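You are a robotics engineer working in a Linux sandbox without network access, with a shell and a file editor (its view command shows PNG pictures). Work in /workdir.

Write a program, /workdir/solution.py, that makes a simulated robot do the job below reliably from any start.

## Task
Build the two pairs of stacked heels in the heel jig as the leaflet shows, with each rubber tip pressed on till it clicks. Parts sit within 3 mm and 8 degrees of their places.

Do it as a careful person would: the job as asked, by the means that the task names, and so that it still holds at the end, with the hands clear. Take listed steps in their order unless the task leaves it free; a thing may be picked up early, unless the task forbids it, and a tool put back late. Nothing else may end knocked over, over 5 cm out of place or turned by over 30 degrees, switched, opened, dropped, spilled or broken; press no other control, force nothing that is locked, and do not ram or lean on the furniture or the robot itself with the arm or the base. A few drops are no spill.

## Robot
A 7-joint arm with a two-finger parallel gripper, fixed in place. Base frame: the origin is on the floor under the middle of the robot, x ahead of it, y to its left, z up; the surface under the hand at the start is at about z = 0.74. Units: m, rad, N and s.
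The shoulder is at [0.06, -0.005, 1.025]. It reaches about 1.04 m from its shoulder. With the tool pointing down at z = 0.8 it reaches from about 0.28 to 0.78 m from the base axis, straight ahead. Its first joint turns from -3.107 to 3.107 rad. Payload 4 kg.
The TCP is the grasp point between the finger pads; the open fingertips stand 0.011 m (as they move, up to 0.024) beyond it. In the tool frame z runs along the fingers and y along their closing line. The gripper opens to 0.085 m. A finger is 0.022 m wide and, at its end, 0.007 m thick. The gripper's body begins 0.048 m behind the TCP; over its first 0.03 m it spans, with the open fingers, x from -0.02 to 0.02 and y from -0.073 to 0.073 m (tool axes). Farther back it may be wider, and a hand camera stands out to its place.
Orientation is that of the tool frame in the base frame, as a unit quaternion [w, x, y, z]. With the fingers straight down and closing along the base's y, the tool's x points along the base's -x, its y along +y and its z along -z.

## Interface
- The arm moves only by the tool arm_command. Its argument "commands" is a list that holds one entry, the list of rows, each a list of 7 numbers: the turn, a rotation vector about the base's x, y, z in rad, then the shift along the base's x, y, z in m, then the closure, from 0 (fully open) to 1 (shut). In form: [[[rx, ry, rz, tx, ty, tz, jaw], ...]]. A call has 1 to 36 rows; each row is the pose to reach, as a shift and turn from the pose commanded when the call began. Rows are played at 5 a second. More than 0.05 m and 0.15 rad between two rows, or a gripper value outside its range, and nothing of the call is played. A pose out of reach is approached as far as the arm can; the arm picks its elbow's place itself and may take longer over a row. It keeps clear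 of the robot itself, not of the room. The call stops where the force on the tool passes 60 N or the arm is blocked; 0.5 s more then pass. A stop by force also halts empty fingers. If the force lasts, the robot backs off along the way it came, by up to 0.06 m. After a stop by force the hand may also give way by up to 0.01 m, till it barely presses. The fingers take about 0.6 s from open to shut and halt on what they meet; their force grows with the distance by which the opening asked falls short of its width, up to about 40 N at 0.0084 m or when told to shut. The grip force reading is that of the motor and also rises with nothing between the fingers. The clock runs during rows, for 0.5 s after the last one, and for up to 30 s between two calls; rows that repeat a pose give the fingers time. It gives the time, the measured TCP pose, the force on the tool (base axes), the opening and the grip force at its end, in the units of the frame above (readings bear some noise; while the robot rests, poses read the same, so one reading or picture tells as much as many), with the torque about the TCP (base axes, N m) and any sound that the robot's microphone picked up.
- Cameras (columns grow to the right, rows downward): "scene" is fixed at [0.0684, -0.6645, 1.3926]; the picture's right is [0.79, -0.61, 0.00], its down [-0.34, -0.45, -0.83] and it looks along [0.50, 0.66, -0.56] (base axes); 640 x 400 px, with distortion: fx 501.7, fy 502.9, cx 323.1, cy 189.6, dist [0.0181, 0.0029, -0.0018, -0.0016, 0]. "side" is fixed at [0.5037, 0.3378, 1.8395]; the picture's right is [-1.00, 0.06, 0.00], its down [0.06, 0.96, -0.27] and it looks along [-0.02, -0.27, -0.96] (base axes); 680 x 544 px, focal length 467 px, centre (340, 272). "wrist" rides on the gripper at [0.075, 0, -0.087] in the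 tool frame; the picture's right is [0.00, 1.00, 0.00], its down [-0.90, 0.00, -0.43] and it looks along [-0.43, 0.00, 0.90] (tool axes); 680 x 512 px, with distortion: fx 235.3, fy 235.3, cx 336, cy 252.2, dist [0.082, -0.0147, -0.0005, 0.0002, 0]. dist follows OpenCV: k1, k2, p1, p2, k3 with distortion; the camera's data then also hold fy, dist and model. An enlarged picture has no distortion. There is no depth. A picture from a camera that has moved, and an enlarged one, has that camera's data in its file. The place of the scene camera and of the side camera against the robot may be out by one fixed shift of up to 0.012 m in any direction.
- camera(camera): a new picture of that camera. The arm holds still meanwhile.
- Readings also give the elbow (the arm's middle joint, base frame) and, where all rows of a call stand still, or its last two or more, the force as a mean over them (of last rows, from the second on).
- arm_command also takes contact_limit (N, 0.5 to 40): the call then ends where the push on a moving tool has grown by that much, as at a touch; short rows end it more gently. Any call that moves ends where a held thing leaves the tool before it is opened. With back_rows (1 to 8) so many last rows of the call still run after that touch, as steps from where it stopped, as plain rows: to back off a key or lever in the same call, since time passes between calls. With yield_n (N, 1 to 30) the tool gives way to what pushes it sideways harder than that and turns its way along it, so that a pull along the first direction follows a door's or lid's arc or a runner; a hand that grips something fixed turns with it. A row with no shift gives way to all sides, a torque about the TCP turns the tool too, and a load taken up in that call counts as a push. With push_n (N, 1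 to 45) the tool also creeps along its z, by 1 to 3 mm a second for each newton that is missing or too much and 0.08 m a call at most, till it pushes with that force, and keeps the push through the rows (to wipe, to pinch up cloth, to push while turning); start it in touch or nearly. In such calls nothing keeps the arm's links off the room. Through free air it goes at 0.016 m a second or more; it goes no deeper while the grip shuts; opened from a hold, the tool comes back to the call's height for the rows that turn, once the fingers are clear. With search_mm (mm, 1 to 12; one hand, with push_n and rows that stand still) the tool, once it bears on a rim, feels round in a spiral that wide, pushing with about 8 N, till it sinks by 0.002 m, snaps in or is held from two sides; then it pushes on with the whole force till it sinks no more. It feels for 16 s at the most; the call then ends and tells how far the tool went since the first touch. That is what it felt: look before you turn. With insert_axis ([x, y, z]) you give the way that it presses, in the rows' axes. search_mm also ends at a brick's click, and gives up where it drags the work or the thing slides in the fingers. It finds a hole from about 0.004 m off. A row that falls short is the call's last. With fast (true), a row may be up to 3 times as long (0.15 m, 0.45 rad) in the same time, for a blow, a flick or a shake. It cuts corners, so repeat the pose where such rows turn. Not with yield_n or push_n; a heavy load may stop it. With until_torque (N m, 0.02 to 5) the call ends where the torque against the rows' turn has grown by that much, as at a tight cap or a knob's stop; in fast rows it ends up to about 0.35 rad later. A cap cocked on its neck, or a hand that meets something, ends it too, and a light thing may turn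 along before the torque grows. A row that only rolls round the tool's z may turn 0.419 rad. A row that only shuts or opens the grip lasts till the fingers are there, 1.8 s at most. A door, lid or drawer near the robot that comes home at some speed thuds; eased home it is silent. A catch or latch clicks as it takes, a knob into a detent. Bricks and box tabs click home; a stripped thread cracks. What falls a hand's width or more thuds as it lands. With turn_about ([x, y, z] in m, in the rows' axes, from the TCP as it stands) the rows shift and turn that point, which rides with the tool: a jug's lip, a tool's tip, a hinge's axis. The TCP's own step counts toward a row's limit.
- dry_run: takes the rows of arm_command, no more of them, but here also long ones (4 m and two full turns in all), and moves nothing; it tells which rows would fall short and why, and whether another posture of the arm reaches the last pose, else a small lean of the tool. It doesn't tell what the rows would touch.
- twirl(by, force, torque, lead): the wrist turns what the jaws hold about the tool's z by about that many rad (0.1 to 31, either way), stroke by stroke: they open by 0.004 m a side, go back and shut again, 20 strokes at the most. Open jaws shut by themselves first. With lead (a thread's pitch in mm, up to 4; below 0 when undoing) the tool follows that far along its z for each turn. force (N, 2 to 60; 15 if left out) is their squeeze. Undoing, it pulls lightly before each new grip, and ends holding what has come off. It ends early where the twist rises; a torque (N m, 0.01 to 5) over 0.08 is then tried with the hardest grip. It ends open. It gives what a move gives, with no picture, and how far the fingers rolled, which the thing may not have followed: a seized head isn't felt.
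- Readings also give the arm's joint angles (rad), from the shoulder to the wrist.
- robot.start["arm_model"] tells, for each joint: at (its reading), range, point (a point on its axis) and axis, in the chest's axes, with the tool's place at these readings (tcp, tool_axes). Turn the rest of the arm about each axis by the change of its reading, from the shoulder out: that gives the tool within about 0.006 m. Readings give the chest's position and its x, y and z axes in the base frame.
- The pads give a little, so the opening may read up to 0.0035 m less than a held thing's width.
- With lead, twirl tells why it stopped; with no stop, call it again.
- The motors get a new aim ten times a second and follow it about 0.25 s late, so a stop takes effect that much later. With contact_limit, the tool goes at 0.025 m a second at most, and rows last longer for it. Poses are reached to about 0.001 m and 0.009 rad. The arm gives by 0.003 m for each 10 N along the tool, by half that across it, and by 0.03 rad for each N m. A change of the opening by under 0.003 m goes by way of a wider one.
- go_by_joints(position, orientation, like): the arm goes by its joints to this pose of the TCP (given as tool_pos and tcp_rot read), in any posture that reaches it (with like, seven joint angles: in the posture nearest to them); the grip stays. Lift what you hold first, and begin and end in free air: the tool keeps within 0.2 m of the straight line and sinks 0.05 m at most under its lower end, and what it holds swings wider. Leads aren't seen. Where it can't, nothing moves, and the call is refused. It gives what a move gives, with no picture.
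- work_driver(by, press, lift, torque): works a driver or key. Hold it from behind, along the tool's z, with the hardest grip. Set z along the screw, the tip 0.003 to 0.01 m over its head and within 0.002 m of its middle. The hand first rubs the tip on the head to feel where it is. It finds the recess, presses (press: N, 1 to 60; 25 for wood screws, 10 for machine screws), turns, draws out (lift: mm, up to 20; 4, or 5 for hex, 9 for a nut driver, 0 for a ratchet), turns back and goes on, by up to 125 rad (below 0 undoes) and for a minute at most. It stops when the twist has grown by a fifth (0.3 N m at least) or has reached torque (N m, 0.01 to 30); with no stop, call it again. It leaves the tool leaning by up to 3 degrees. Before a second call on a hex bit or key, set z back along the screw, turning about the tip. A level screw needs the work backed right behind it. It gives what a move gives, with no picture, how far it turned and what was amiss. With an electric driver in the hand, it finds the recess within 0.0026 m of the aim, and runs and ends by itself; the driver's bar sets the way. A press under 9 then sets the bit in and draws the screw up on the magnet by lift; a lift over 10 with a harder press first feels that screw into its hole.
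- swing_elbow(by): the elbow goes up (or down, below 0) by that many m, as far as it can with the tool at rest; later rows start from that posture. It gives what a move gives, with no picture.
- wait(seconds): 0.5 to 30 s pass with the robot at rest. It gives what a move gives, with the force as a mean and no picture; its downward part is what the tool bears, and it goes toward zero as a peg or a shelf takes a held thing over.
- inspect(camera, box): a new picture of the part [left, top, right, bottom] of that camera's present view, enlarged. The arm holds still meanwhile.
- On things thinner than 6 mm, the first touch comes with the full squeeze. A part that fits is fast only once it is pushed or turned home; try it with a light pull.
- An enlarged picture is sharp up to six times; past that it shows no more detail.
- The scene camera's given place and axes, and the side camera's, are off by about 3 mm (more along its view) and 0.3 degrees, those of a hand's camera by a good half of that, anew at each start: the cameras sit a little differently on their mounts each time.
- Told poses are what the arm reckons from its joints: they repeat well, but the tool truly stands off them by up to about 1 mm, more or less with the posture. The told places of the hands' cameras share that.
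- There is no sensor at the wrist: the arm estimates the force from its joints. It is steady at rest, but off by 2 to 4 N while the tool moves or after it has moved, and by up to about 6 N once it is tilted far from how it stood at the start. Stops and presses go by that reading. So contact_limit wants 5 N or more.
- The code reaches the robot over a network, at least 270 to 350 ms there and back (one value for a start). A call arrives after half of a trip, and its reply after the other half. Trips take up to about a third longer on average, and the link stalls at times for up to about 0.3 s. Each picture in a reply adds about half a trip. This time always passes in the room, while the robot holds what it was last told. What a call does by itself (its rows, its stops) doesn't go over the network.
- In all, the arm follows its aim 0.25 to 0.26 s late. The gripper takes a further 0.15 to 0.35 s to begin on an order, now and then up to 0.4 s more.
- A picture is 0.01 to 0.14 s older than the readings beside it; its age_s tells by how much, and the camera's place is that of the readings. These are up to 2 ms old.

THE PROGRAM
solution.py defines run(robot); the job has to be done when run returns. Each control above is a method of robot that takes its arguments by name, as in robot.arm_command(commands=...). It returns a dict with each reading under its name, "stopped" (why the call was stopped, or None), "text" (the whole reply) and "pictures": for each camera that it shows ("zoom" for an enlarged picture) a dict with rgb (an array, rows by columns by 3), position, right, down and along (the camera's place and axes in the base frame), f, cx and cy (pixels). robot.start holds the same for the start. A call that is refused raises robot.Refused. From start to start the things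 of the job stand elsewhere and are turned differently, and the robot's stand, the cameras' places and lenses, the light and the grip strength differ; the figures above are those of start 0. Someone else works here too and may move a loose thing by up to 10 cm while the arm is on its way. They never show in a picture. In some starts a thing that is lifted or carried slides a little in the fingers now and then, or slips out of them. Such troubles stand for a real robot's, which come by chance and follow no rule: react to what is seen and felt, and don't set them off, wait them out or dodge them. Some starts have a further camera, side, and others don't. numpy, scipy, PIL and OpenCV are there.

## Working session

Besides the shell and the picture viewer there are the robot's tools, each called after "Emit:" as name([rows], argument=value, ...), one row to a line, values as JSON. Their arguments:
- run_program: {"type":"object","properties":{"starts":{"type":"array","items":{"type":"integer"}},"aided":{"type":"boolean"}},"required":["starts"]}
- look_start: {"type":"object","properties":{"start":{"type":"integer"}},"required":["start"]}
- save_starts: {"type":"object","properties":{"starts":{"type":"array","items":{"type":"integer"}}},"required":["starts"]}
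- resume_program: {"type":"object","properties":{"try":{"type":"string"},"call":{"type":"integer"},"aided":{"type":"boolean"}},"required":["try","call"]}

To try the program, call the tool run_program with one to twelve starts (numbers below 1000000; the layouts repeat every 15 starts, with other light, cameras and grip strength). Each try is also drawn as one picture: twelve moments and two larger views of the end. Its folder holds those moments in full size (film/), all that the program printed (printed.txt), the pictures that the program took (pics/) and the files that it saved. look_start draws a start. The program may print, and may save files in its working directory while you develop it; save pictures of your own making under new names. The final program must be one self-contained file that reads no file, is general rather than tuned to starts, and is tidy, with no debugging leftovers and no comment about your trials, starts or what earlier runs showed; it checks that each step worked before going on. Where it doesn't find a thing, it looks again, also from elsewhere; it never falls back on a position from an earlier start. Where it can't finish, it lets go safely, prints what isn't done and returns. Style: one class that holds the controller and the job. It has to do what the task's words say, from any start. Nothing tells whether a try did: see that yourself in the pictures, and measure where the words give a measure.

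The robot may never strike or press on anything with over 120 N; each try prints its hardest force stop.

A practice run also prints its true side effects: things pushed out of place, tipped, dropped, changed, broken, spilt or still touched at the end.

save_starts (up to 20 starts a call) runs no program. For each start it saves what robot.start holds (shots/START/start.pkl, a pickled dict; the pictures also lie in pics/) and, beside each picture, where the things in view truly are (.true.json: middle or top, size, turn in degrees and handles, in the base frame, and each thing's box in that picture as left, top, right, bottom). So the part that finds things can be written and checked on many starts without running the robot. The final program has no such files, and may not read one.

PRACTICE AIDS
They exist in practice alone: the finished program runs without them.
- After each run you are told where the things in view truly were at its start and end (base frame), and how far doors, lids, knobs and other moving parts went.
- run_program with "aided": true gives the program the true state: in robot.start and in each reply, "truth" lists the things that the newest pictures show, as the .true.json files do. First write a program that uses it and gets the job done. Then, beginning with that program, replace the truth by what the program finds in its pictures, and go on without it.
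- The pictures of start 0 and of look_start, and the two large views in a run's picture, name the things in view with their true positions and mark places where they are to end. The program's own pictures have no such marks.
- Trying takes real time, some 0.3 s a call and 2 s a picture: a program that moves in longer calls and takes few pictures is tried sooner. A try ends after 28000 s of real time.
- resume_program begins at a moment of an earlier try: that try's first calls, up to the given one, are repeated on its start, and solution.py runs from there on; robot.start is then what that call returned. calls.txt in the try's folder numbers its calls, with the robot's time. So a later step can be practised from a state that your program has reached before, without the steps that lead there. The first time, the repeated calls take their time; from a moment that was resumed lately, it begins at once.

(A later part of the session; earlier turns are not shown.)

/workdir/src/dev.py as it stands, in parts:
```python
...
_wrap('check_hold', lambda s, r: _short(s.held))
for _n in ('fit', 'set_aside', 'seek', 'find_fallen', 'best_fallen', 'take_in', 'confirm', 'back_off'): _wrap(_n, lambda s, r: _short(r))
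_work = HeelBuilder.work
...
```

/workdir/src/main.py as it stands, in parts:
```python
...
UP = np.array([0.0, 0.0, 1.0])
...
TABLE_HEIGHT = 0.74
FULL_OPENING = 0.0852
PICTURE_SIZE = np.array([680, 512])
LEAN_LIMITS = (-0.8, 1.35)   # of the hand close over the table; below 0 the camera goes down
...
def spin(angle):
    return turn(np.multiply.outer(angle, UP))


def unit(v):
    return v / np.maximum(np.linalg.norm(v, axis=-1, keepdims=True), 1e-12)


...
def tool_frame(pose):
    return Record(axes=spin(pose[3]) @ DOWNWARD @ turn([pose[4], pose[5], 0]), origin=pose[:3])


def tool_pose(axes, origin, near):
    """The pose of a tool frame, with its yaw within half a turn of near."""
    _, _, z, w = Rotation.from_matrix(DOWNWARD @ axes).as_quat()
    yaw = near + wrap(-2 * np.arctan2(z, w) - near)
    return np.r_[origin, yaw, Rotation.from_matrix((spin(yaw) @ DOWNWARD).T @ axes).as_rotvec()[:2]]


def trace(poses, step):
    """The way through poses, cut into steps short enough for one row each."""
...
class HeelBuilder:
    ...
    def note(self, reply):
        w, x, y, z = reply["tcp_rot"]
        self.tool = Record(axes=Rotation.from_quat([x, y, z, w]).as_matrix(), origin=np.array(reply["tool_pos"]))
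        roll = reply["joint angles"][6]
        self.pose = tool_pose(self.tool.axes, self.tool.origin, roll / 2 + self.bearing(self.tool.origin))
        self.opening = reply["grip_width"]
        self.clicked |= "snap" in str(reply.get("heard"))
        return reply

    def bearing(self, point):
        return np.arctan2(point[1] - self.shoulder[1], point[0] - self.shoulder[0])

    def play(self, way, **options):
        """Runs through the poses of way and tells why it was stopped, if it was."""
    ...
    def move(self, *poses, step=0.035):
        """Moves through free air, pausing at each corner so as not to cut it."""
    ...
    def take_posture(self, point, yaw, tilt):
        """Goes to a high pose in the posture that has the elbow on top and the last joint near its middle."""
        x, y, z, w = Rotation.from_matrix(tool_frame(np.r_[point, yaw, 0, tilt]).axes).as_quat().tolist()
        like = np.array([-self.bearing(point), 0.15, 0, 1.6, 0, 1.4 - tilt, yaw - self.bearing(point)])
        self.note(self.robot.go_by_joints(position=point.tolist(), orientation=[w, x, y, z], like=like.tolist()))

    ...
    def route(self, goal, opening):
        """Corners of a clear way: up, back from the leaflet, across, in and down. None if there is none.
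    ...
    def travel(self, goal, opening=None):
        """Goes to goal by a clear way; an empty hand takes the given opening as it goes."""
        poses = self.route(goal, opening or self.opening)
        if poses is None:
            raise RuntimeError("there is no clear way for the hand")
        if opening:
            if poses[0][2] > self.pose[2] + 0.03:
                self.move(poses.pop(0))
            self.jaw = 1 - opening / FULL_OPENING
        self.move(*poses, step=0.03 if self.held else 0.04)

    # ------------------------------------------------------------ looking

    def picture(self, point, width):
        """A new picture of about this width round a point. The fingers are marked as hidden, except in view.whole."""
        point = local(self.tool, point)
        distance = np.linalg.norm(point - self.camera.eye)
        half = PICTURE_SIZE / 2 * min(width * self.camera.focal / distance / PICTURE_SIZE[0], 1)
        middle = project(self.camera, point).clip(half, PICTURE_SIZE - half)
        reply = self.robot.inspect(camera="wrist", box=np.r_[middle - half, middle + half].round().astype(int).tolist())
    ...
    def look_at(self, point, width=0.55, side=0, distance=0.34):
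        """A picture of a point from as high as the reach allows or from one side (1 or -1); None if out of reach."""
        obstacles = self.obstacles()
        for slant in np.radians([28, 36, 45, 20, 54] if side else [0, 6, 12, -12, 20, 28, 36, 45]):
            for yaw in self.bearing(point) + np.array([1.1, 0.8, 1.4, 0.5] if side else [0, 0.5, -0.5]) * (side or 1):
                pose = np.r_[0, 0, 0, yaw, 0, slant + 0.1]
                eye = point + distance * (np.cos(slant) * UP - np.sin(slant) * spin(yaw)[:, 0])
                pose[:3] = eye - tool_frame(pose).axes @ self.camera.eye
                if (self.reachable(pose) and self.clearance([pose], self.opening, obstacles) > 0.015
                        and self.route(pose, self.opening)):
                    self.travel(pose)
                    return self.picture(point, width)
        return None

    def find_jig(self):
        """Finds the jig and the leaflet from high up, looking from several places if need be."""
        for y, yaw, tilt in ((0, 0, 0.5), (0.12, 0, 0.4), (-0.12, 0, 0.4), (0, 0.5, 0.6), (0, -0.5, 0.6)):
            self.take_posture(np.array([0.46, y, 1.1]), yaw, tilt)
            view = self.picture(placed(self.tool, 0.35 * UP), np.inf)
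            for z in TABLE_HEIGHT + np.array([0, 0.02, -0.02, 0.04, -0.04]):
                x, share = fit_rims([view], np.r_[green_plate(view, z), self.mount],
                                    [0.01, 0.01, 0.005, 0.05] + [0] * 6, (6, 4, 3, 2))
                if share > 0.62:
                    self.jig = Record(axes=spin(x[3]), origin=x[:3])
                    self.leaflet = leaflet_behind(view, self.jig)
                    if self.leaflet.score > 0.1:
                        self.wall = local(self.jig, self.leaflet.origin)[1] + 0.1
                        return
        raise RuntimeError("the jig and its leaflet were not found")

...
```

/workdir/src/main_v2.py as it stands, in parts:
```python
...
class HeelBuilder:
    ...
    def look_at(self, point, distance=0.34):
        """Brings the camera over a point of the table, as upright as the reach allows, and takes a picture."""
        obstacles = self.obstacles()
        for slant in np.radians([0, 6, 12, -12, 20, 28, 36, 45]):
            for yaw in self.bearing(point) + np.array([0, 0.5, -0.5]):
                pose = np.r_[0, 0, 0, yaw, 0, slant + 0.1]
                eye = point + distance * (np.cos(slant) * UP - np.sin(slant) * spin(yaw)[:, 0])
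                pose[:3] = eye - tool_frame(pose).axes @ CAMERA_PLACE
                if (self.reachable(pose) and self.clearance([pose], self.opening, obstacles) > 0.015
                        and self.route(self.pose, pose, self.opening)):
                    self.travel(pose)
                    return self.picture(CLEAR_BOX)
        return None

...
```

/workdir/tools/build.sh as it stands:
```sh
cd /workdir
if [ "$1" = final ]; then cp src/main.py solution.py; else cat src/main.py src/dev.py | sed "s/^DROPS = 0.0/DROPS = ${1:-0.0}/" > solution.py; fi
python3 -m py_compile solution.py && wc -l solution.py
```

```bash
cd /workdir && python3 - <<'E'
p='src/main.py';s=open(p).read()
def rep(a,b):
    global s
    assert s.count(a)==1,a
    s=s.replace(a,b)
rep('''        roll = reply["joint angles"][6]
        self.pose = tool_pose(self.tool.axes, self.tool.origin, roll / 2 + self.bearing(self.tool.origin))
''','''        self.roll = reply["joint angles"][6]
        self.pose = tool_pose(self.tool.axes, self.tool.origin, self.roll / 2 + self.bearing(self.tool.origin))
''')
rep('''        poses = self.route(goal, opening or self.opening)
        if poses is None:
            raise RuntimeError("there is no clear way for the hand")
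        if opening:
''','''        if not self.held and abs(self.pose[3] - self.bearing(self.pose) - self.roll) > 1.6:
            self.unwind()
        poses = self.route(goal, opening or self.opening)
        if poses is None:
            raise RuntimeError("there is no clear way for the hand")
        if opening:
''')
rep('''        self.move(*poses, step=0.03 if self.held else 0.04)
''','''        self.move(*poses, step=0.03 if self.held else 0.04)

    def unwind(self):
        """Brings a wrist that has flipped over back into its usual posture, high above the table."""
        high = np.r_[OVERLOOK, np.clip(self.pose[3] - self.bearing(self.pose), -2.3, 2.3), 0, 0]
        self.play(trace([self.pose, *(self.route(high, self.opening) or [])], 0.04))
        if self.pose[2] < OVERLOOK[2] - 0.03:
            raise RuntimeError("there is no room to turn the wrist back")
        self.take_posture(OVERLOOK, 0, 0)
''')
rep('''        for slant in np.radians([28, 36, 45, 20, 54] if side else [0, 6, 12, -12, 20, 28, 36, 45]):
            for yaw in self.bearing(point) + np.array([1.1, 0.8, 1.4, 0.5] if side else [0, 0.5, -0.5]) * (side or 1):
                pose = np.r_[0, 0, 0, yaw, 0, slant + 0.1]
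                eye = point + distance * (np.cos(slant) * UP - np.sin(slant) * spin(yaw)[:, 0])
                pose[:3] = eye - tool_frame(pose).axes @ self.camera.eye
''','''        for slant in np.radians([0, 6, 12, -12, 20, 28, 36, 45]):
            for yaw in self.bearing(point) + np.array([0, 0.5, -0.5]) - 0.25 * side:
                pose = np.r_[0, 0, 0, yaw, 0, slant + 0.1 * (side == 0)]
                eye = point + distance * spin(yaw) @ unit(np.array([-np.tan(slant), -0.55 * side, 1]))
                pose[:3] = eye - tool_frame(pose).axes @ self.camera.eye
''')
rep('''self.take_posture(np.array([0.46, y, 1.1]), yaw, tilt)''','''self.take_posture(OVERLOOK + [0, y, 0], yaw, tilt)''')
rep('''FULL_OPENING = 0.0852
''','''OVERLOOK = np.array([0.46, 0.0, 1.1])   # a place for the hand that is higher than all on the table
FULL_OPENING = 0.0852
''')
open(p,'w').write(s)
p='src/dev.py';s=open(p).read()
rep("'confirm', 'back_off')","'confirm', 'back_off', 'unwind')")
open(p,'w').write(s)
E
sh tools/build.sh 0.35; for s in 3 11; do echo "=== $s"; grep -n -E "DROP|PRINT|take_in|<< best_fallen" runs/011_start$s/log.txt | cut -c1-200 | head -34; done
```

```text
1282 solution.py
=== 3
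100:PRINT Setback: the red core is not where it was
153:>> take_in [red [0.6073 0.4113 0.7398] yaw 67.0 z [-0.001  0.001  1.   ] sc 0.91 sh 0.91 me 0.00]
154:<< take_in cpu 0.0 None
199:>> take_in [black [ 0.6535 -0.217   0.7398] yaw 36.1 z [-0.001 -0.001  1.   ] sc 0.88 sh 0.85 me 0.00]
200:<< take_in cpu 0.0 None
215:DROP black core near [ 0.5956 -0.2208  0.8188] jig frame [0.3305 0.0617 0.0791]
217:PRINT Setback: the black core slipped out of the fingers
232:<< best_fallen cpu 11.2 [black [ 0.6306 -0.2126  0.7402] yaw 26.4 z [-0.014 -0.015  1.   ] sc 0.80 sh 0.69 me 0.79]
240:<< best_fallen cpu 4.9 [black [ 0.6297 -0.2133  0.7406] yaw 26.4 z [0.025 0.012 1.   ] sc 0.78 sh 0.54 me 0.78]
241:>> take_in [black [ 0.6297 -0.2133  0.7406] yaw 26.4 z [0.025 0.012 1.   ] sc 0.78 sh 0.54 me 0.78]
242:<< take_in cpu 0.0 None
337:DROP cream lift near [ 0.4435 -0.0445  0.783 ] jig frame [ 0.1543 -0.0904  0.0433]
339:PRINT Setback: the cream lift slipped out of the fingers
353:<< best_fallen cpu 12.1 [cream [ 0.4422 -0.0633  0.7456] yaw 157.3 z [ 0.198 -0.096  0.975] sc 0.80 sh 0.82 me 0.76]
361:<< best_fallen cpu 6.3 [cream [ 0.4423 -0.0636  0.7451] yaw 157.4 z [ 0.194 -0.087  0.977] sc 0.78 sh 0.75 me 0.77]
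362:>> take_in [cream [ 0.4423 -0.0636  0.7451] yaw 157.4 z [ 0.194 -0.087  0.977] sc 0.78 sh 0.75 me 0.77]
363:<< take_in cpu 0.0 None
386:>> take_in [cream [ 0.4452 -0.1176  0.7398] yaw 164.2 z [-0.    -0.002  1.   ] sc 0.78 sh 0.89 me 0.77]
387:<< take_in cpu 0.0 None
531:>> take_in [grey [0.4598 0.558  0.7398] yaw 144.7 z [ 0.003 -0.002  1.   ] sc 0.81 sh 0.87 me 0.00]
532:<< take_in cpu 0.0 None
648:DROP rubber tip near [0.4532 0.3194 0.806 ] jig frame [-0.2096 -0.0808  0.0663]
650:PRINT Setback: the rubber tip slipped out of the fingers
665:<< best_fallen cpu 11.0 [rubber [0.4502 0.328  0.7401] yaw -33.1 z [-0.009 -0.023  1.   ] sc 0.90 sh 0.88 me 0.90]
671:PRINT Setback: the arm fell short of a pose
728:PRINT All four heels are built, and each tip has clicked.
=== 11
100:PRINT Setback: the black core is not where it was
152:>> take_in [red [ 0.699  -0.2711  0.74  ] yaw -22.9 z [0.    0.001 1.   ] sc 0.88 sh 0.63 me 0.00]
153:<< take_in cpu 0.0 None
197:>> take_in [black [ 0.6256 -0.4273  0.74  ] yaw -127.1 z [0. 0. 1.] sc 0.92 sh 0.59 me 0.00]
198:<< take_in cpu 0.0 None
213:DROP black core near [ 0.6295 -0.1725  0.8192] jig frame [ 0.1827 -0.0048  0.0792]
215:PRINT Setback: the black core slipped out of the fingers
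229:<< best_fallen cpu 9.8 [black [ 0.6497 -0.2095  0.7399] yaw -88.2 z [-0.01   0.009  1.   ] sc 0.82 sh 0.60 me 0.82]
237:<< best_fallen cpu 5.0 [black [ 0.6488 -0.209   0.7401] yaw -88.3 z [0.006 0.    1.   ] sc 0.78 sh 0.46 me 0.78]
238:>> take_in [black [ 0.6488 -0.209   0.7401] yaw -88.3 z [0.006 0.    1.   ] sc 0.78 sh 0.46 me 0.78]
239:<< take_in cpu 0.0 None
414:>> take_in [grey [ 0.7103 -0.2448  0.74  ] yaw 89.0 z [-0.  0.  1.] sc 0.77 sh 0.82 me 0.00]
415:<< take_in cpu 0.0 None
459:>> take_in [grey [0.6801 0.3099 0.7401] yaw 97.6 z [0.001 0.004 1.   ] sc 0.78 sh 0.85 me 0.00]
460:<< take_in cpu 0.0 None
504:>> take_in [brown [0.5937 0.4465 0.74  ] yaw -49.7 z [ 0.001 -0.001  1.   ] sc 0.93 sh 0.78 me 0.00]
505:<< take_in cpu 0.0 None
631:PRINT All four heels are built, and each tip has clicked.
```

Emit:
run_program(starts=[4,10,14,1,8,6,2,7], aided=true)

```text
start 4: the program ran to its end; ended at 895 s after 382 calls; force stops 0; side effects: none; picture: runs/012_start4/film.png
truly, at the start (base frame, m): red heel core middle [0.706, 0.222, 0.767], turned -159.0 degrees; cream heel lift middle [0.647, 0.335, 0.744], turned 126.0 degrees; brown heel lift middle [0.386, -0.161, 0.744], turned -44.0 degrees; red heel core middle [0.676, -0.363, 0.767], turned -111.0 degrees; cream heel lift middle [0.465, -0.251, 0.744], turned -100.0 degrees; brown heel lift middle [0.444, -0.013, 0.744], turned 7.0 degrees; black heel core middle [0.55, -0.352, 0.767], turned -78.0 degrees; orange heel lift middle [0.614, 0.201, 0.744], turned -151.0 degrees; grey heel lift middle [0.551, -0.459, 0.744], turned -46.0 degrees; black heel core middle [0.496, 0.247, 0.767], turned 32.0 degrees; orange heel lift middle [0.449, -0.334, 0.744], turned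 3.0 degrees; grey heel lift middle [0.549, 0.406, 0.744], turned 88.0 degrees; rubber heel tip middle [0.441, 0.161, 0.744], turned 84.0 degrees; rubber heel tip middle [0.595, -0.264, 0.744], turned -64.0 degrees; rubber heel tip middle [0.481, -0.113, 0.744], turned 53.0 degrees; rubber heel tip middle [0.47, 0.089, 0.744], turned -38.0 degrees
truly, at the end (base frame, m): red heel core middle [0.58, 0.086, 0.779], turned -90.0 degrees; cream heel lift middle [0.582, 0.086, 0.788], turned -90.0 degrees; brown heel lift middle [0.582, 0.086, 0.797], turned -90.0 degrees; red heel core middle [0.58, 0.002, 0.779], turned -90.0 degrees; cream heel lift middle [0.582, 0.002, 0.788], turned -90.0 degrees; brown heel lift middle [0.582, 0.002, 0.797], turned -90.0 degrees; black heel core middle [0.58, -0.166, 0.779], turned -90.0 degrees; orange heel lift middle [0.582, -0.082, 0.788], turned -90.0 degrees; grey heel lift middle [0.581, -0.166, 0.797], turned -90.0 degrees; black heel core middle [0.58, -0.082, 0.779], turned -90.0 degrees; orange heel lift middle [0.581, -0.165, 0.788], turned -90.0 degrees; grey heel lift middle [0.582, -0.082, 0.797], turned -90.0 degrees; rubber heel tip middle [0.583, 0.002, 0.807], turned -91.0 degrees; rubber heel tip middle [0.582, -0.166, 0.807], turned -90.0 degrees; rubber heel tip middle [0.582, -0.082, 0.807], turned -90.0 degrees; rubber heel tip middle [0.582, 0.086, 0.807], turned -90.0 degrees
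stacks [4, 4, 4, 4] drops 3 said 4 All four heels are built, and each tip has clicked

start 10: the program ran to its end; ended at 912 s after 382 calls; force stops 0; side effects: none; picture: runs/012_start10/film.png
truly, at the start (base frame, m): red heel core middle [0.63, 0.346, 0.767], turned 81.0 degrees; cream heel lift middle [0.782, 0.31, 0.744], turned -105.0 degrees; brown heel lift middle [0.696, -0.399, 0.744], turned 128.0 degrees; red heel core middle [0.45, -0.195, 0.767], turned -9.0 degrees; cream heel lift middle [0.452, -0.306, 0.744], turned -64.0 degrees; brown heel lift middle [0.56, 0.163, 0.744], turned -175.0 degrees; black heel core middle [0.711, -0.25, 0.767], turned 5.0 degrees; orange heel lift middle [0.484, 0.163, 0.744], turned -114.0 degrees; grey heel lift middle [0.529, -0.113, 0.744], turned 39.0 degrees; black heel core middle [0.579, 0.242, 0.767], turned -160.0 degrees; orange heel lift middle [0.562, -0.32, 0.744], turned -49.0 degrees; grey heel lift middle [0.504, 0.345, 0.744], turned -21.0 degrees; rubber heel tip middle [0.542, 0.425, 0.744], turned 178.0 degrees; rubber heel tip middle [0.459, 0.074, 0.744], turned 30.0 degrees; rubber heel tip middle [0.473, 0.254, 0.744], turned 101.0 degrees; rubber heel tip middle [0.506, -0.024, 0.744], turned 22.0 degrees
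truly, at the end (base frame, m): red heel core middle [0.63, 0.136, 0.779], turned -89.0 degrees; cream heel lift middle [0.631, 0.137, 0.788], turned -90.0 degrees; brown heel lift middle [0.632, 0.053, 0.797], turned -88.0 degrees; red heel core middle [0.63, 0.052, 0.779], turned -89.0 degrees; cream heel lift middle [0.631, 0.052, 0.788], turned -89.0 degrees; brown heel lift middle [0.632, 0.137, 0.797], turned -90.0 degrees; black heel core middle [0.631, -0.116, 0.779], turned -90.0 degrees; orange heel lift middle [0.632, -0.032, 0.788], turned -90.0 degrees; grey heel lift middle [0.633, -0.116, 0.797], turned -90.0 degrees; black heel core middle [0.631, -0.032, 0.779], turned -90.0 degrees; orange heel lift middle [0.632, -0.116, 0.788], turned -89.0 degrees; grey heel lift middle [0.632, -0.032, 0.797], turned -91.0 degrees; rubber heel tip middle [0.633, -0.116, 0.807], turned -90.0 degrees; rubber heel tip middle [0.632, 0.052, 0.807], turned -90.0 degrees; rubber heel tip middle [0.632, 0.136, 0.807], turned -90.0 degrees; rubber heel tip middle [0.633, -0.032, 0.807], turned -90.0 degrees
stacks [4, 4, 4, 4] drops 5 said 6 All four heels are built, and each tip has clicked

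start 14: the program ran to its end; ended at 612 s after 213 calls; force stops 0; side effects: none; picture: runs/012_start14/film.png
truly, at the start (base frame, m): red heel core middle [0.43, 0.19, 0.767], turned 47.0 degrees; cream heel lift middle [0.496, 0.283, 0.744], turned 90.0 degrees; brown heel lift middle [0.615, -0.277, 0.744], turned -162.0 degrees; red heel core middle [0.476, -0.242, 0.767], turned 28.0 degrees; cream heel lift middle [0.43, -0.364, 0.744], turned 40.0 degrees; brown heel lift middle [0.523, 0.196, 0.744], turned -143.0 degrees; black heel core middle [0.518, -0.347, 0.767], turned 166.0 degrees; orange heel lift middle [0.466, 0.066, 0.744], turned 109.0 degrees; grey heel lift middle [0.396, -0.1, 0.744], turned 136.0 degrees; black heel core middle [0.427, 0.394, 0.767], turned -139.0 degrees; orange heel lift middle [0.72, -0.306, 0.744], turned -112.0 degrees; grey heel lift middle [0.623, 0.173, 0.744], turned -47.0 degrees; rubber heel tip middle [0.624, 0.282, 0.744], turned -88.0 degrees; rubber heel tip middle [0.477, -0.147, 0.744], turned 156.0 degrees; rubber heel tip middle [0.478, -0.036, 0.744], turned -11.0 degrees; rubber heel tip middle [0.396, -0.019, 0.744], turned -154.0 degrees
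truly, at the end (base frame, m): red heel core middle [0.58, 0.086, 0.779], turned -90.0 degrees; cream heel lift middle [0.496, 0.283, 0.744], turned 90.0 degrees; brown heel lift middle [0.615, -0.277, 0.744], turned -162.0 degrees; red heel core middle [0.581, 0.002, 0.779], turned -90.0 degrees; cream heel lift middle [0.43, -0.364, 0.744], turned 40.0 degrees; brown heel lift middle [0.523, 0.196, 0.744], turned -143.0 degrees; black heel core middle [0.58, -0.166, 0.779], turned -90.0 degrees; orange heel lift middle [0.476, 0.104, 0.744], turned 131.0 degrees; grey heel lift middle [0.396, -0.1, 0.744], turned 136.0 degrees; black heel core middle [0.58, -0.081, 0.779], turned -90.0 degrees; orange heel lift middle [0.72, -0.306, 0.744], turned -112.0 degrees; grey heel lift middle [0.623, 0.173, 0.744], turned -47.0 degrees; rubber heel tip middle [0.624, 0.282, 0.744], turned -88.0 degrees; rubber heel tip middle [0.477, -0.147, 0.744], turned 156.0 degrees; rubber heel tip middle [0.478, -0.036, 0.744], turned -11.0 degrees; rubber heel tip middle [0.396, -0.019, 0.744], turned -154.0 degrees
stacks [1, 1, 1, 1] drops 2 said 11 Not done: heel 4 from the left lacks its orange li

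start 1: the program ran to its end; ended at 1056 s after 447 calls; force stops 0; side effects: none; picture: runs/012_start1/film.png
truly, at the start (base frame, m): red heel core middle [0.603, 0.311, 0.767], turned -84.0 degrees; cream heel lift middle [0.447, 0.27, 0.744], turned -136.0 degrees; brown heel lift middle [0.502, -0.162, 0.744], turned -2.0 degrees; red heel core middle [0.539, -0.247, 0.767], turned 87.0 degrees; cream heel lift middle [0.523, -0.382, 0.744], turned 180.0 degrees; brown heel lift middle [0.597, 0.398, 0.744], turned 55.0 degrees; black heel core middle [0.649, -0.256, 0.767], turned -55.0 degrees; orange heel lift middle [0.426, 0.473, 0.744], turned 162.0 degrees; grey heel lift middle [0.447, -0.32, 0.744], turned -5.0 degrees; black heel core middle [0.718, 0.403, 0.767], turned 131.0 degrees; orange heel lift middle [0.465, -0.074, 0.744], turned -73.0 degrees; grey heel lift middle [0.503, 0.351, 0.744], turned -89.0 degrees; rubber heel tip middle [0.519, 0.52, 0.744], turned -12.0 degrees; rubber heel tip middle [0.386, -0.07, 0.744], turned -51.0 degrees; rubber heel tip middle [0.436, 0.177, 0.744], turned -71.0 degrees; rubber heel tip middle [0.415, 0.01, 0.744], turned -124.0 degrees
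truly, at the end (base frame, m): red heel core middle [0.58, 0.187, 0.779], turned -89.0 degrees; cream heel lift middle [0.581, 0.187, 0.788], turned -89.0 degrees; brown heel lift middle [0.582, 0.102, 0.797], turned -90.0 degrees; red heel core middle [0.58, 0.102, 0.779], turned -90.0 degrees; cream heel lift middle [0.581, 0.102, 0.788], turned -90.0 degrees; brown heel lift middle [0.582, 0.187, 0.797], turned -89.0 degrees; black heel core middle [0.58, -0.066, 0.779], turned -89.0 degrees; orange heel lift middle [0.581, 0.018, 0.788], turned -90.0 degrees; grey heel lift middle [0.582, -0.066, 0.797], turned -90.0 degrees; black heel core middle [0.58, 0.018, 0.779], turned -90.0 degrees; orange heel lift middle [0.582, -0.066, 0.788], turned -89.0 degrees; grey heel lift middle [0.581, 0.018, 0.797], turned -90.0 degrees; rubber heel tip middle [0.582, 0.102, 0.807], turned -90.0 degrees; rubber heel tip middle [0.583, -0.066, 0.807], turned -90.0 degrees; rubber heel tip middle [0.582, 0.187, 0.807], turned -90.0 degrees; rubber heel tip middle [0.582, 0.018, 0.807], turned -90.0 degrees
stacks [4, 4, 4, 4] drops 4 said 8 All four heels are built, and each tip has clicked

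start 8: the program ran to its end; ended at 1264 s after 503 calls; force stops 0; side effects: none; picture: runs/012_start8/film.png
truly, at the start (base frame, m): red heel core middle [0.556, 0.169, 0.767], turned 90.0 degrees; cream heel lift middle [0.665, 0.32, 0.744], turned -50.0 degrees; brown heel lift middle [0.56, -0.387, 0.744], turned -1.0 degrees; red heel core middle [0.571, -0.481, 0.767], turned -32.0 degrees; cream heel lift middle [0.671, -0.46, 0.744], turned 4.0 degrees; brown heel lift middle [0.48, 0.151, 0.744], turned -82.0 degrees; black heel core middle [0.664, -0.332, 0.767], turned 27.0 degrees; orange heel lift middle [0.616, 0.24, 0.744], turned -11.0 degrees; grey heel lift middle [0.433, -0.355, 0.744], turned -176.0 degrees; black heel core middle [0.695, 0.221, 0.767], turned -21.0 degrees; orange heel lift middle [0.44, -0.283, 0.744], turned -96.0 degrees; grey heel lift middle [0.52, 0.273, 0.744], turned -132.0 degrees; rubber heel tip middle [0.445, 0.063, 0.744], turned -109.0 degrees; rubber heel tip middle [0.466, -0.498, 0.744], turned -124.0 degrees; rubber heel tip middle [0.415, -0.075, 0.744], turned 125.0 degrees; rubber heel tip middle [0.482, -0.147, 0.744], turned -171.0 degrees
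truly, at the end (base frame, m): red heel core middle [0.58, 0.036, 0.779], turned -91.0 degrees; cream heel lift middle [0.581, 0.036, 0.788], turned -90.0 degrees; brown heel lift middle [0.582, -0.048, 0.797], turned -89.0 degrees; red heel core middle [0.58, -0.048, 0.779], turned -90.0 degrees; cream heel lift middle [0.582, -0.048, 0.788], turned -89.0 degrees; brown heel lift middle [0.582, 0.036, 0.797], turned -90.0 degrees; black heel core middle [0.58, -0.216, 0.779], turned -90.0 degrees; orange heel lift middle [0.582, -0.132, 0.788], turned -90.0 degrees; grey heel lift middle [0.582, -0.215, 0.797], turned -90.0 degrees; black heel core middle [0.58, -0.132, 0.779], turned -90.0 degrees; orange heel lift middle [0.582, -0.216, 0.788], turned -90.0 degrees; grey heel lift middle [0.582, -0.131, 0.797], turned -89.0 degrees; rubber heel tip middle [0.498, 0.049, 0.744], turned -127.0 degrees; rubber heel tip middle [0.466, -0.498, 0.744], turned -124.0 degrees; rubber heel tip middle [0.582, -0.048, 0.807], turned -90.0 degrees; rubber heel tip middle [0.583, -0.132, 0.807], turned -90.0 degrees
stacks [3, 4, 4, 3] drops 7 said 20 Not done: heel 4 from the left lacks its rubber ti

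start 6: the program ran to its end; ended at 1655 s after 615 calls; force stops 0; side effects: none; picture: runs/012_start6/film.png
truly, at the start (base frame, m): red heel core middle [0.423, 0.126, 0.767], turned -131.0 degrees; cream heel lift middle [0.504, 0.362, 0.744], turned 80.0 degrees; brown heel lift middle [0.52, -0.44, 0.744], turned 139.0 degrees; red heel core middle [0.629, -0.4, 0.767], turned 160.0 degrees; cream heel lift middle [0.437, -0.38, 0.744], turned -119.0 degrees; brown heel lift middle [0.72, 0.276, 0.744], turned 175.0 degrees; black heel core middle [0.435, -0.504, 0.767], turned -20.0 degrees; orange heel lift middle [0.612, 0.278, 0.744], turned 32.0 degrees; grey heel lift middle [0.477, -0.205, 0.744], turned -154.0 degrees; black heel core middle [0.43, 0.34, 0.767], turned -2.0 degrees; orange heel lift middle [0.537, -0.291, 0.744], turned -117.0 degrees; grey heel lift middle [0.637, 0.393, 0.744], turned -78.0 degrees; rubber heel tip middle [0.515, 0.197, 0.744], turned -111.0 degrees; rubber heel tip middle [0.424, -0.12, 0.744], turned 101.0 degrees; rubber heel tip middle [0.409, 0.036, 0.744], turned 111.0 degrees; rubber heel tip middle [0.495, -0.11, 0.744], turned -1.0 degrees
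truly, at the end (base frame, m): red heel core middle [0.58, 0.086, 0.779], turned -90.0 degrees; cream heel lift middle [0.582, 0.087, 0.788], turned -90.0 degrees; brown heel lift middle [0.583, 0.002, 0.797], turned -90.0 degrees; red heel core middle [0.581, 0.002, 0.779], turned -90.0 degrees; cream heel lift middle [0.582, 0.002, 0.788], turned -90.0 degrees; brown heel lift middle [0.581, 0.086, 0.797], turned -90.0 degrees; black heel core middle [0.58, -0.166, 0.779], turned -90.0 degrees; orange heel lift middle [0.582, -0.083, 0.788], turned -92.0 degrees; grey heel lift middle [0.582, -0.166, 0.797], turned -90.0 degrees; black heel core middle [0.58, -0.082, 0.779], turned -90.0 degrees; orange heel lift middle [0.582, -0.165, 0.788], turned -90.0 degrees; grey heel lift middle [0.582, -0.082, 0.797], turned -91.0 degrees; rubber heel tip middle [0.582, 0.086, 0.807], turned -90.0 degrees; rubber heel tip middle [0.583, -0.166, 0.807], turned -90.0 degrees; rubber heel tip middle [0.583, 0.002, 0.807], turned -90.0 degrees; rubber heel tip middle [0.582, -0.082, 0.807], turned -90.0 degrees
stacks [4, 4, 4, 4] drops 9 said 14 All four heels are built, and each tip has clicked

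start 2: the program ran to its end; ended at 1311 s after 527 calls; force stops 0; side effects: none; picture: runs/012_start2/film.png
truly, at the start (base frame, m): red heel core middle [0.8, 0.377, 0.767], turned -52.0 degrees; cream heel lift middle [0.502, -0.046, 0.744], turned 179.0 degrees; brown heel lift middle [0.821, -0.442, 0.744], turned -165.0 degrees; red heel core middle [0.717, -0.386, 0.767], turned -99.0 degrees; cream heel lift middle [0.621, -0.465, 0.744], turned 144.0 degrees; brown heel lift middle [0.655, 0.233, 0.744], turned 30.0 degrees; black heel core middle [0.519, -0.278, 0.767], turned -108.0 degrees; orange heel lift middle [0.514, 0.349, 0.744], turned -47.0 degrees; grey heel lift middle [0.597, -0.385, 0.744], turned 69.0 degrees; black heel core middle [0.621, 0.361, 0.767], turned 174.0 degrees; orange heel lift middle [0.518, -0.485, 0.744], turned 39.0 degrees; grey heel lift middle [0.512, 0.227, 0.744], turned 74.0 degrees; rubber heel tip middle [0.56, 0.153, 0.744], turned -179.0 degrees; rubber heel tip middle [0.617, -0.282, 0.744], turned 116.0 degrees; rubber heel tip middle [0.572, -0.079, 0.744], turned -126.0 degrees; rubber heel tip middle [0.693, -0.273, 0.744], turned 34.0 degrees
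truly, at the end (base frame, m): red heel core middle [0.68, 0.087, 0.779], turned -90.0 degrees; cream heel lift middle [0.682, 0.003, 0.788], turned -90.0 degrees; brown heel lift middle [0.682, 0.002, 0.797], turned -90.0 degrees; red heel core middle [0.68, 0.002, 0.779], turned -90.0 degrees; cream heel lift middle [0.682, 0.087, 0.788], turned -90.0 degrees; brown heel lift middle [0.682, 0.087, 0.797], turned -90.0 degrees; black heel core middle [0.68, -0.166, 0.779], turned -90.0 degrees; orange heel lift middle [0.682, -0.081, 0.788], turned -90.0 degrees; grey heel lift middle [0.682, -0.166, 0.797], turned -90.0 degrees; black heel core middle [0.68, -0.081, 0.779], turned -90.0 degrees; orange heel lift middle [0.682, -0.166, 0.788], turned -90.0 degrees; grey heel lift middle [0.682, -0.082, 0.797], turned -90.0 degrees; rubber heel tip middle [0.682, 0.087, 0.807], turned -90.0 degrees; rubber heel tip middle [0.683, 0.002, 0.807], turned -90.0 degrees; rubber heel tip middle [0.682, -0.081, 0.807], turned -90.0 degrees; rubber heel tip middle [0.682, -0.166, 0.807], turned -90.0 degrees
stacks [4, 4, 4, 4] drops 6 said 8 All four heels are built, and each tip has clicked

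start 7: the program ran to its end; ended at 1007 s after 415 calls; force stops 0; side effects: none; picture: runs/012_start7/film.png
truly, at the start (base frame, m): red heel core middle [0.642, 0.363, 0.767], turned -83.0 degrees; cream heel lift middle [0.466, 0.54, 0.744], turned 62.0 degrees; brown heel lift middle [0.539, -0.254, 0.744], turned -111.0 degrees; red heel core middle [0.744, -0.281, 0.767], turned -36.0 degrees; cream heel lift middle [0.624, -0.189, 0.744], turned 167.0 degrees; brown heel lift middle [0.499, 0.392, 0.744], turned 55.0 degrees; black heel core middle [0.571, -0.108, 0.767], turned -88.0 degrees; orange heel lift middle [0.747, 0.44, 0.744], turned 39.0 degrees; grey heel lift middle [0.541, -0.365, 0.744], turned -63.0 degrees; black heel core middle [0.611, 0.448, 0.767], turned 148.0 degrees; orange heel lift middle [0.493, -0.028, 0.744], turned -36.0 degrees; grey heel lift middle [0.446, 0.265, 0.744], turned 1.0 degrees; rubber heel tip middle [0.444, 0.143, 0.744], turned 112.0 degrees; rubber heel tip middle [0.747, -0.178, 0.744], turned -22.0 degrees; rubber heel tip middle [0.535, 0.2, 0.744], turned 27.0 degrees; rubber heel tip middle [0.533, 0.088, 0.744], turned 86.0 degrees
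truly, at the end (base frame, m): red heel core middle [0.63, 0.237, 0.779], turned -90.0 degrees; cream heel lift middle [0.632, 0.236, 0.788], turned -90.0 degrees; brown heel lift middle [0.632, 0.152, 0.797], turned -90.0 degrees; red heel core middle [0.63, 0.152, 0.779], turned -89.0 degrees; cream heel lift middle [0.632, 0.152, 0.788], turned -89.0 degrees; brown heel lift middle [0.632, 0.236, 0.797], turned -90.0 degrees; black heel core middle [0.63, -0.016, 0.779], turned -89.0 degrees; orange heel lift middle [0.632, 0.068, 0.788], turned -91.0 degrees; grey heel lift middle [0.633, -0.016, 0.797], turned -90.0 degrees; black heel core middle [0.63, 0.068, 0.779], turned -90.0 degrees; orange heel lift middle [0.632, -0.016, 0.788], turned -90.0 degrees; grey heel lift middle [0.632, 0.068, 0.797], turned -90.0 degrees; rubber heel tip middle [0.632, 0.152, 0.807], turned -89.0 degrees; rubber heel tip middle [0.632, 0.068, 0.807], turned -90.0 degrees; rubber heel tip middle [0.632, 0.236, 0.807], turned -90.0 degrees; rubber heel tip middle [0.633, -0.016, 0.807], turned -90.0 degrees
stacks [4, 4, 4, 4] drops 5 said 6 All four heels are built, and each tip has clicked
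```

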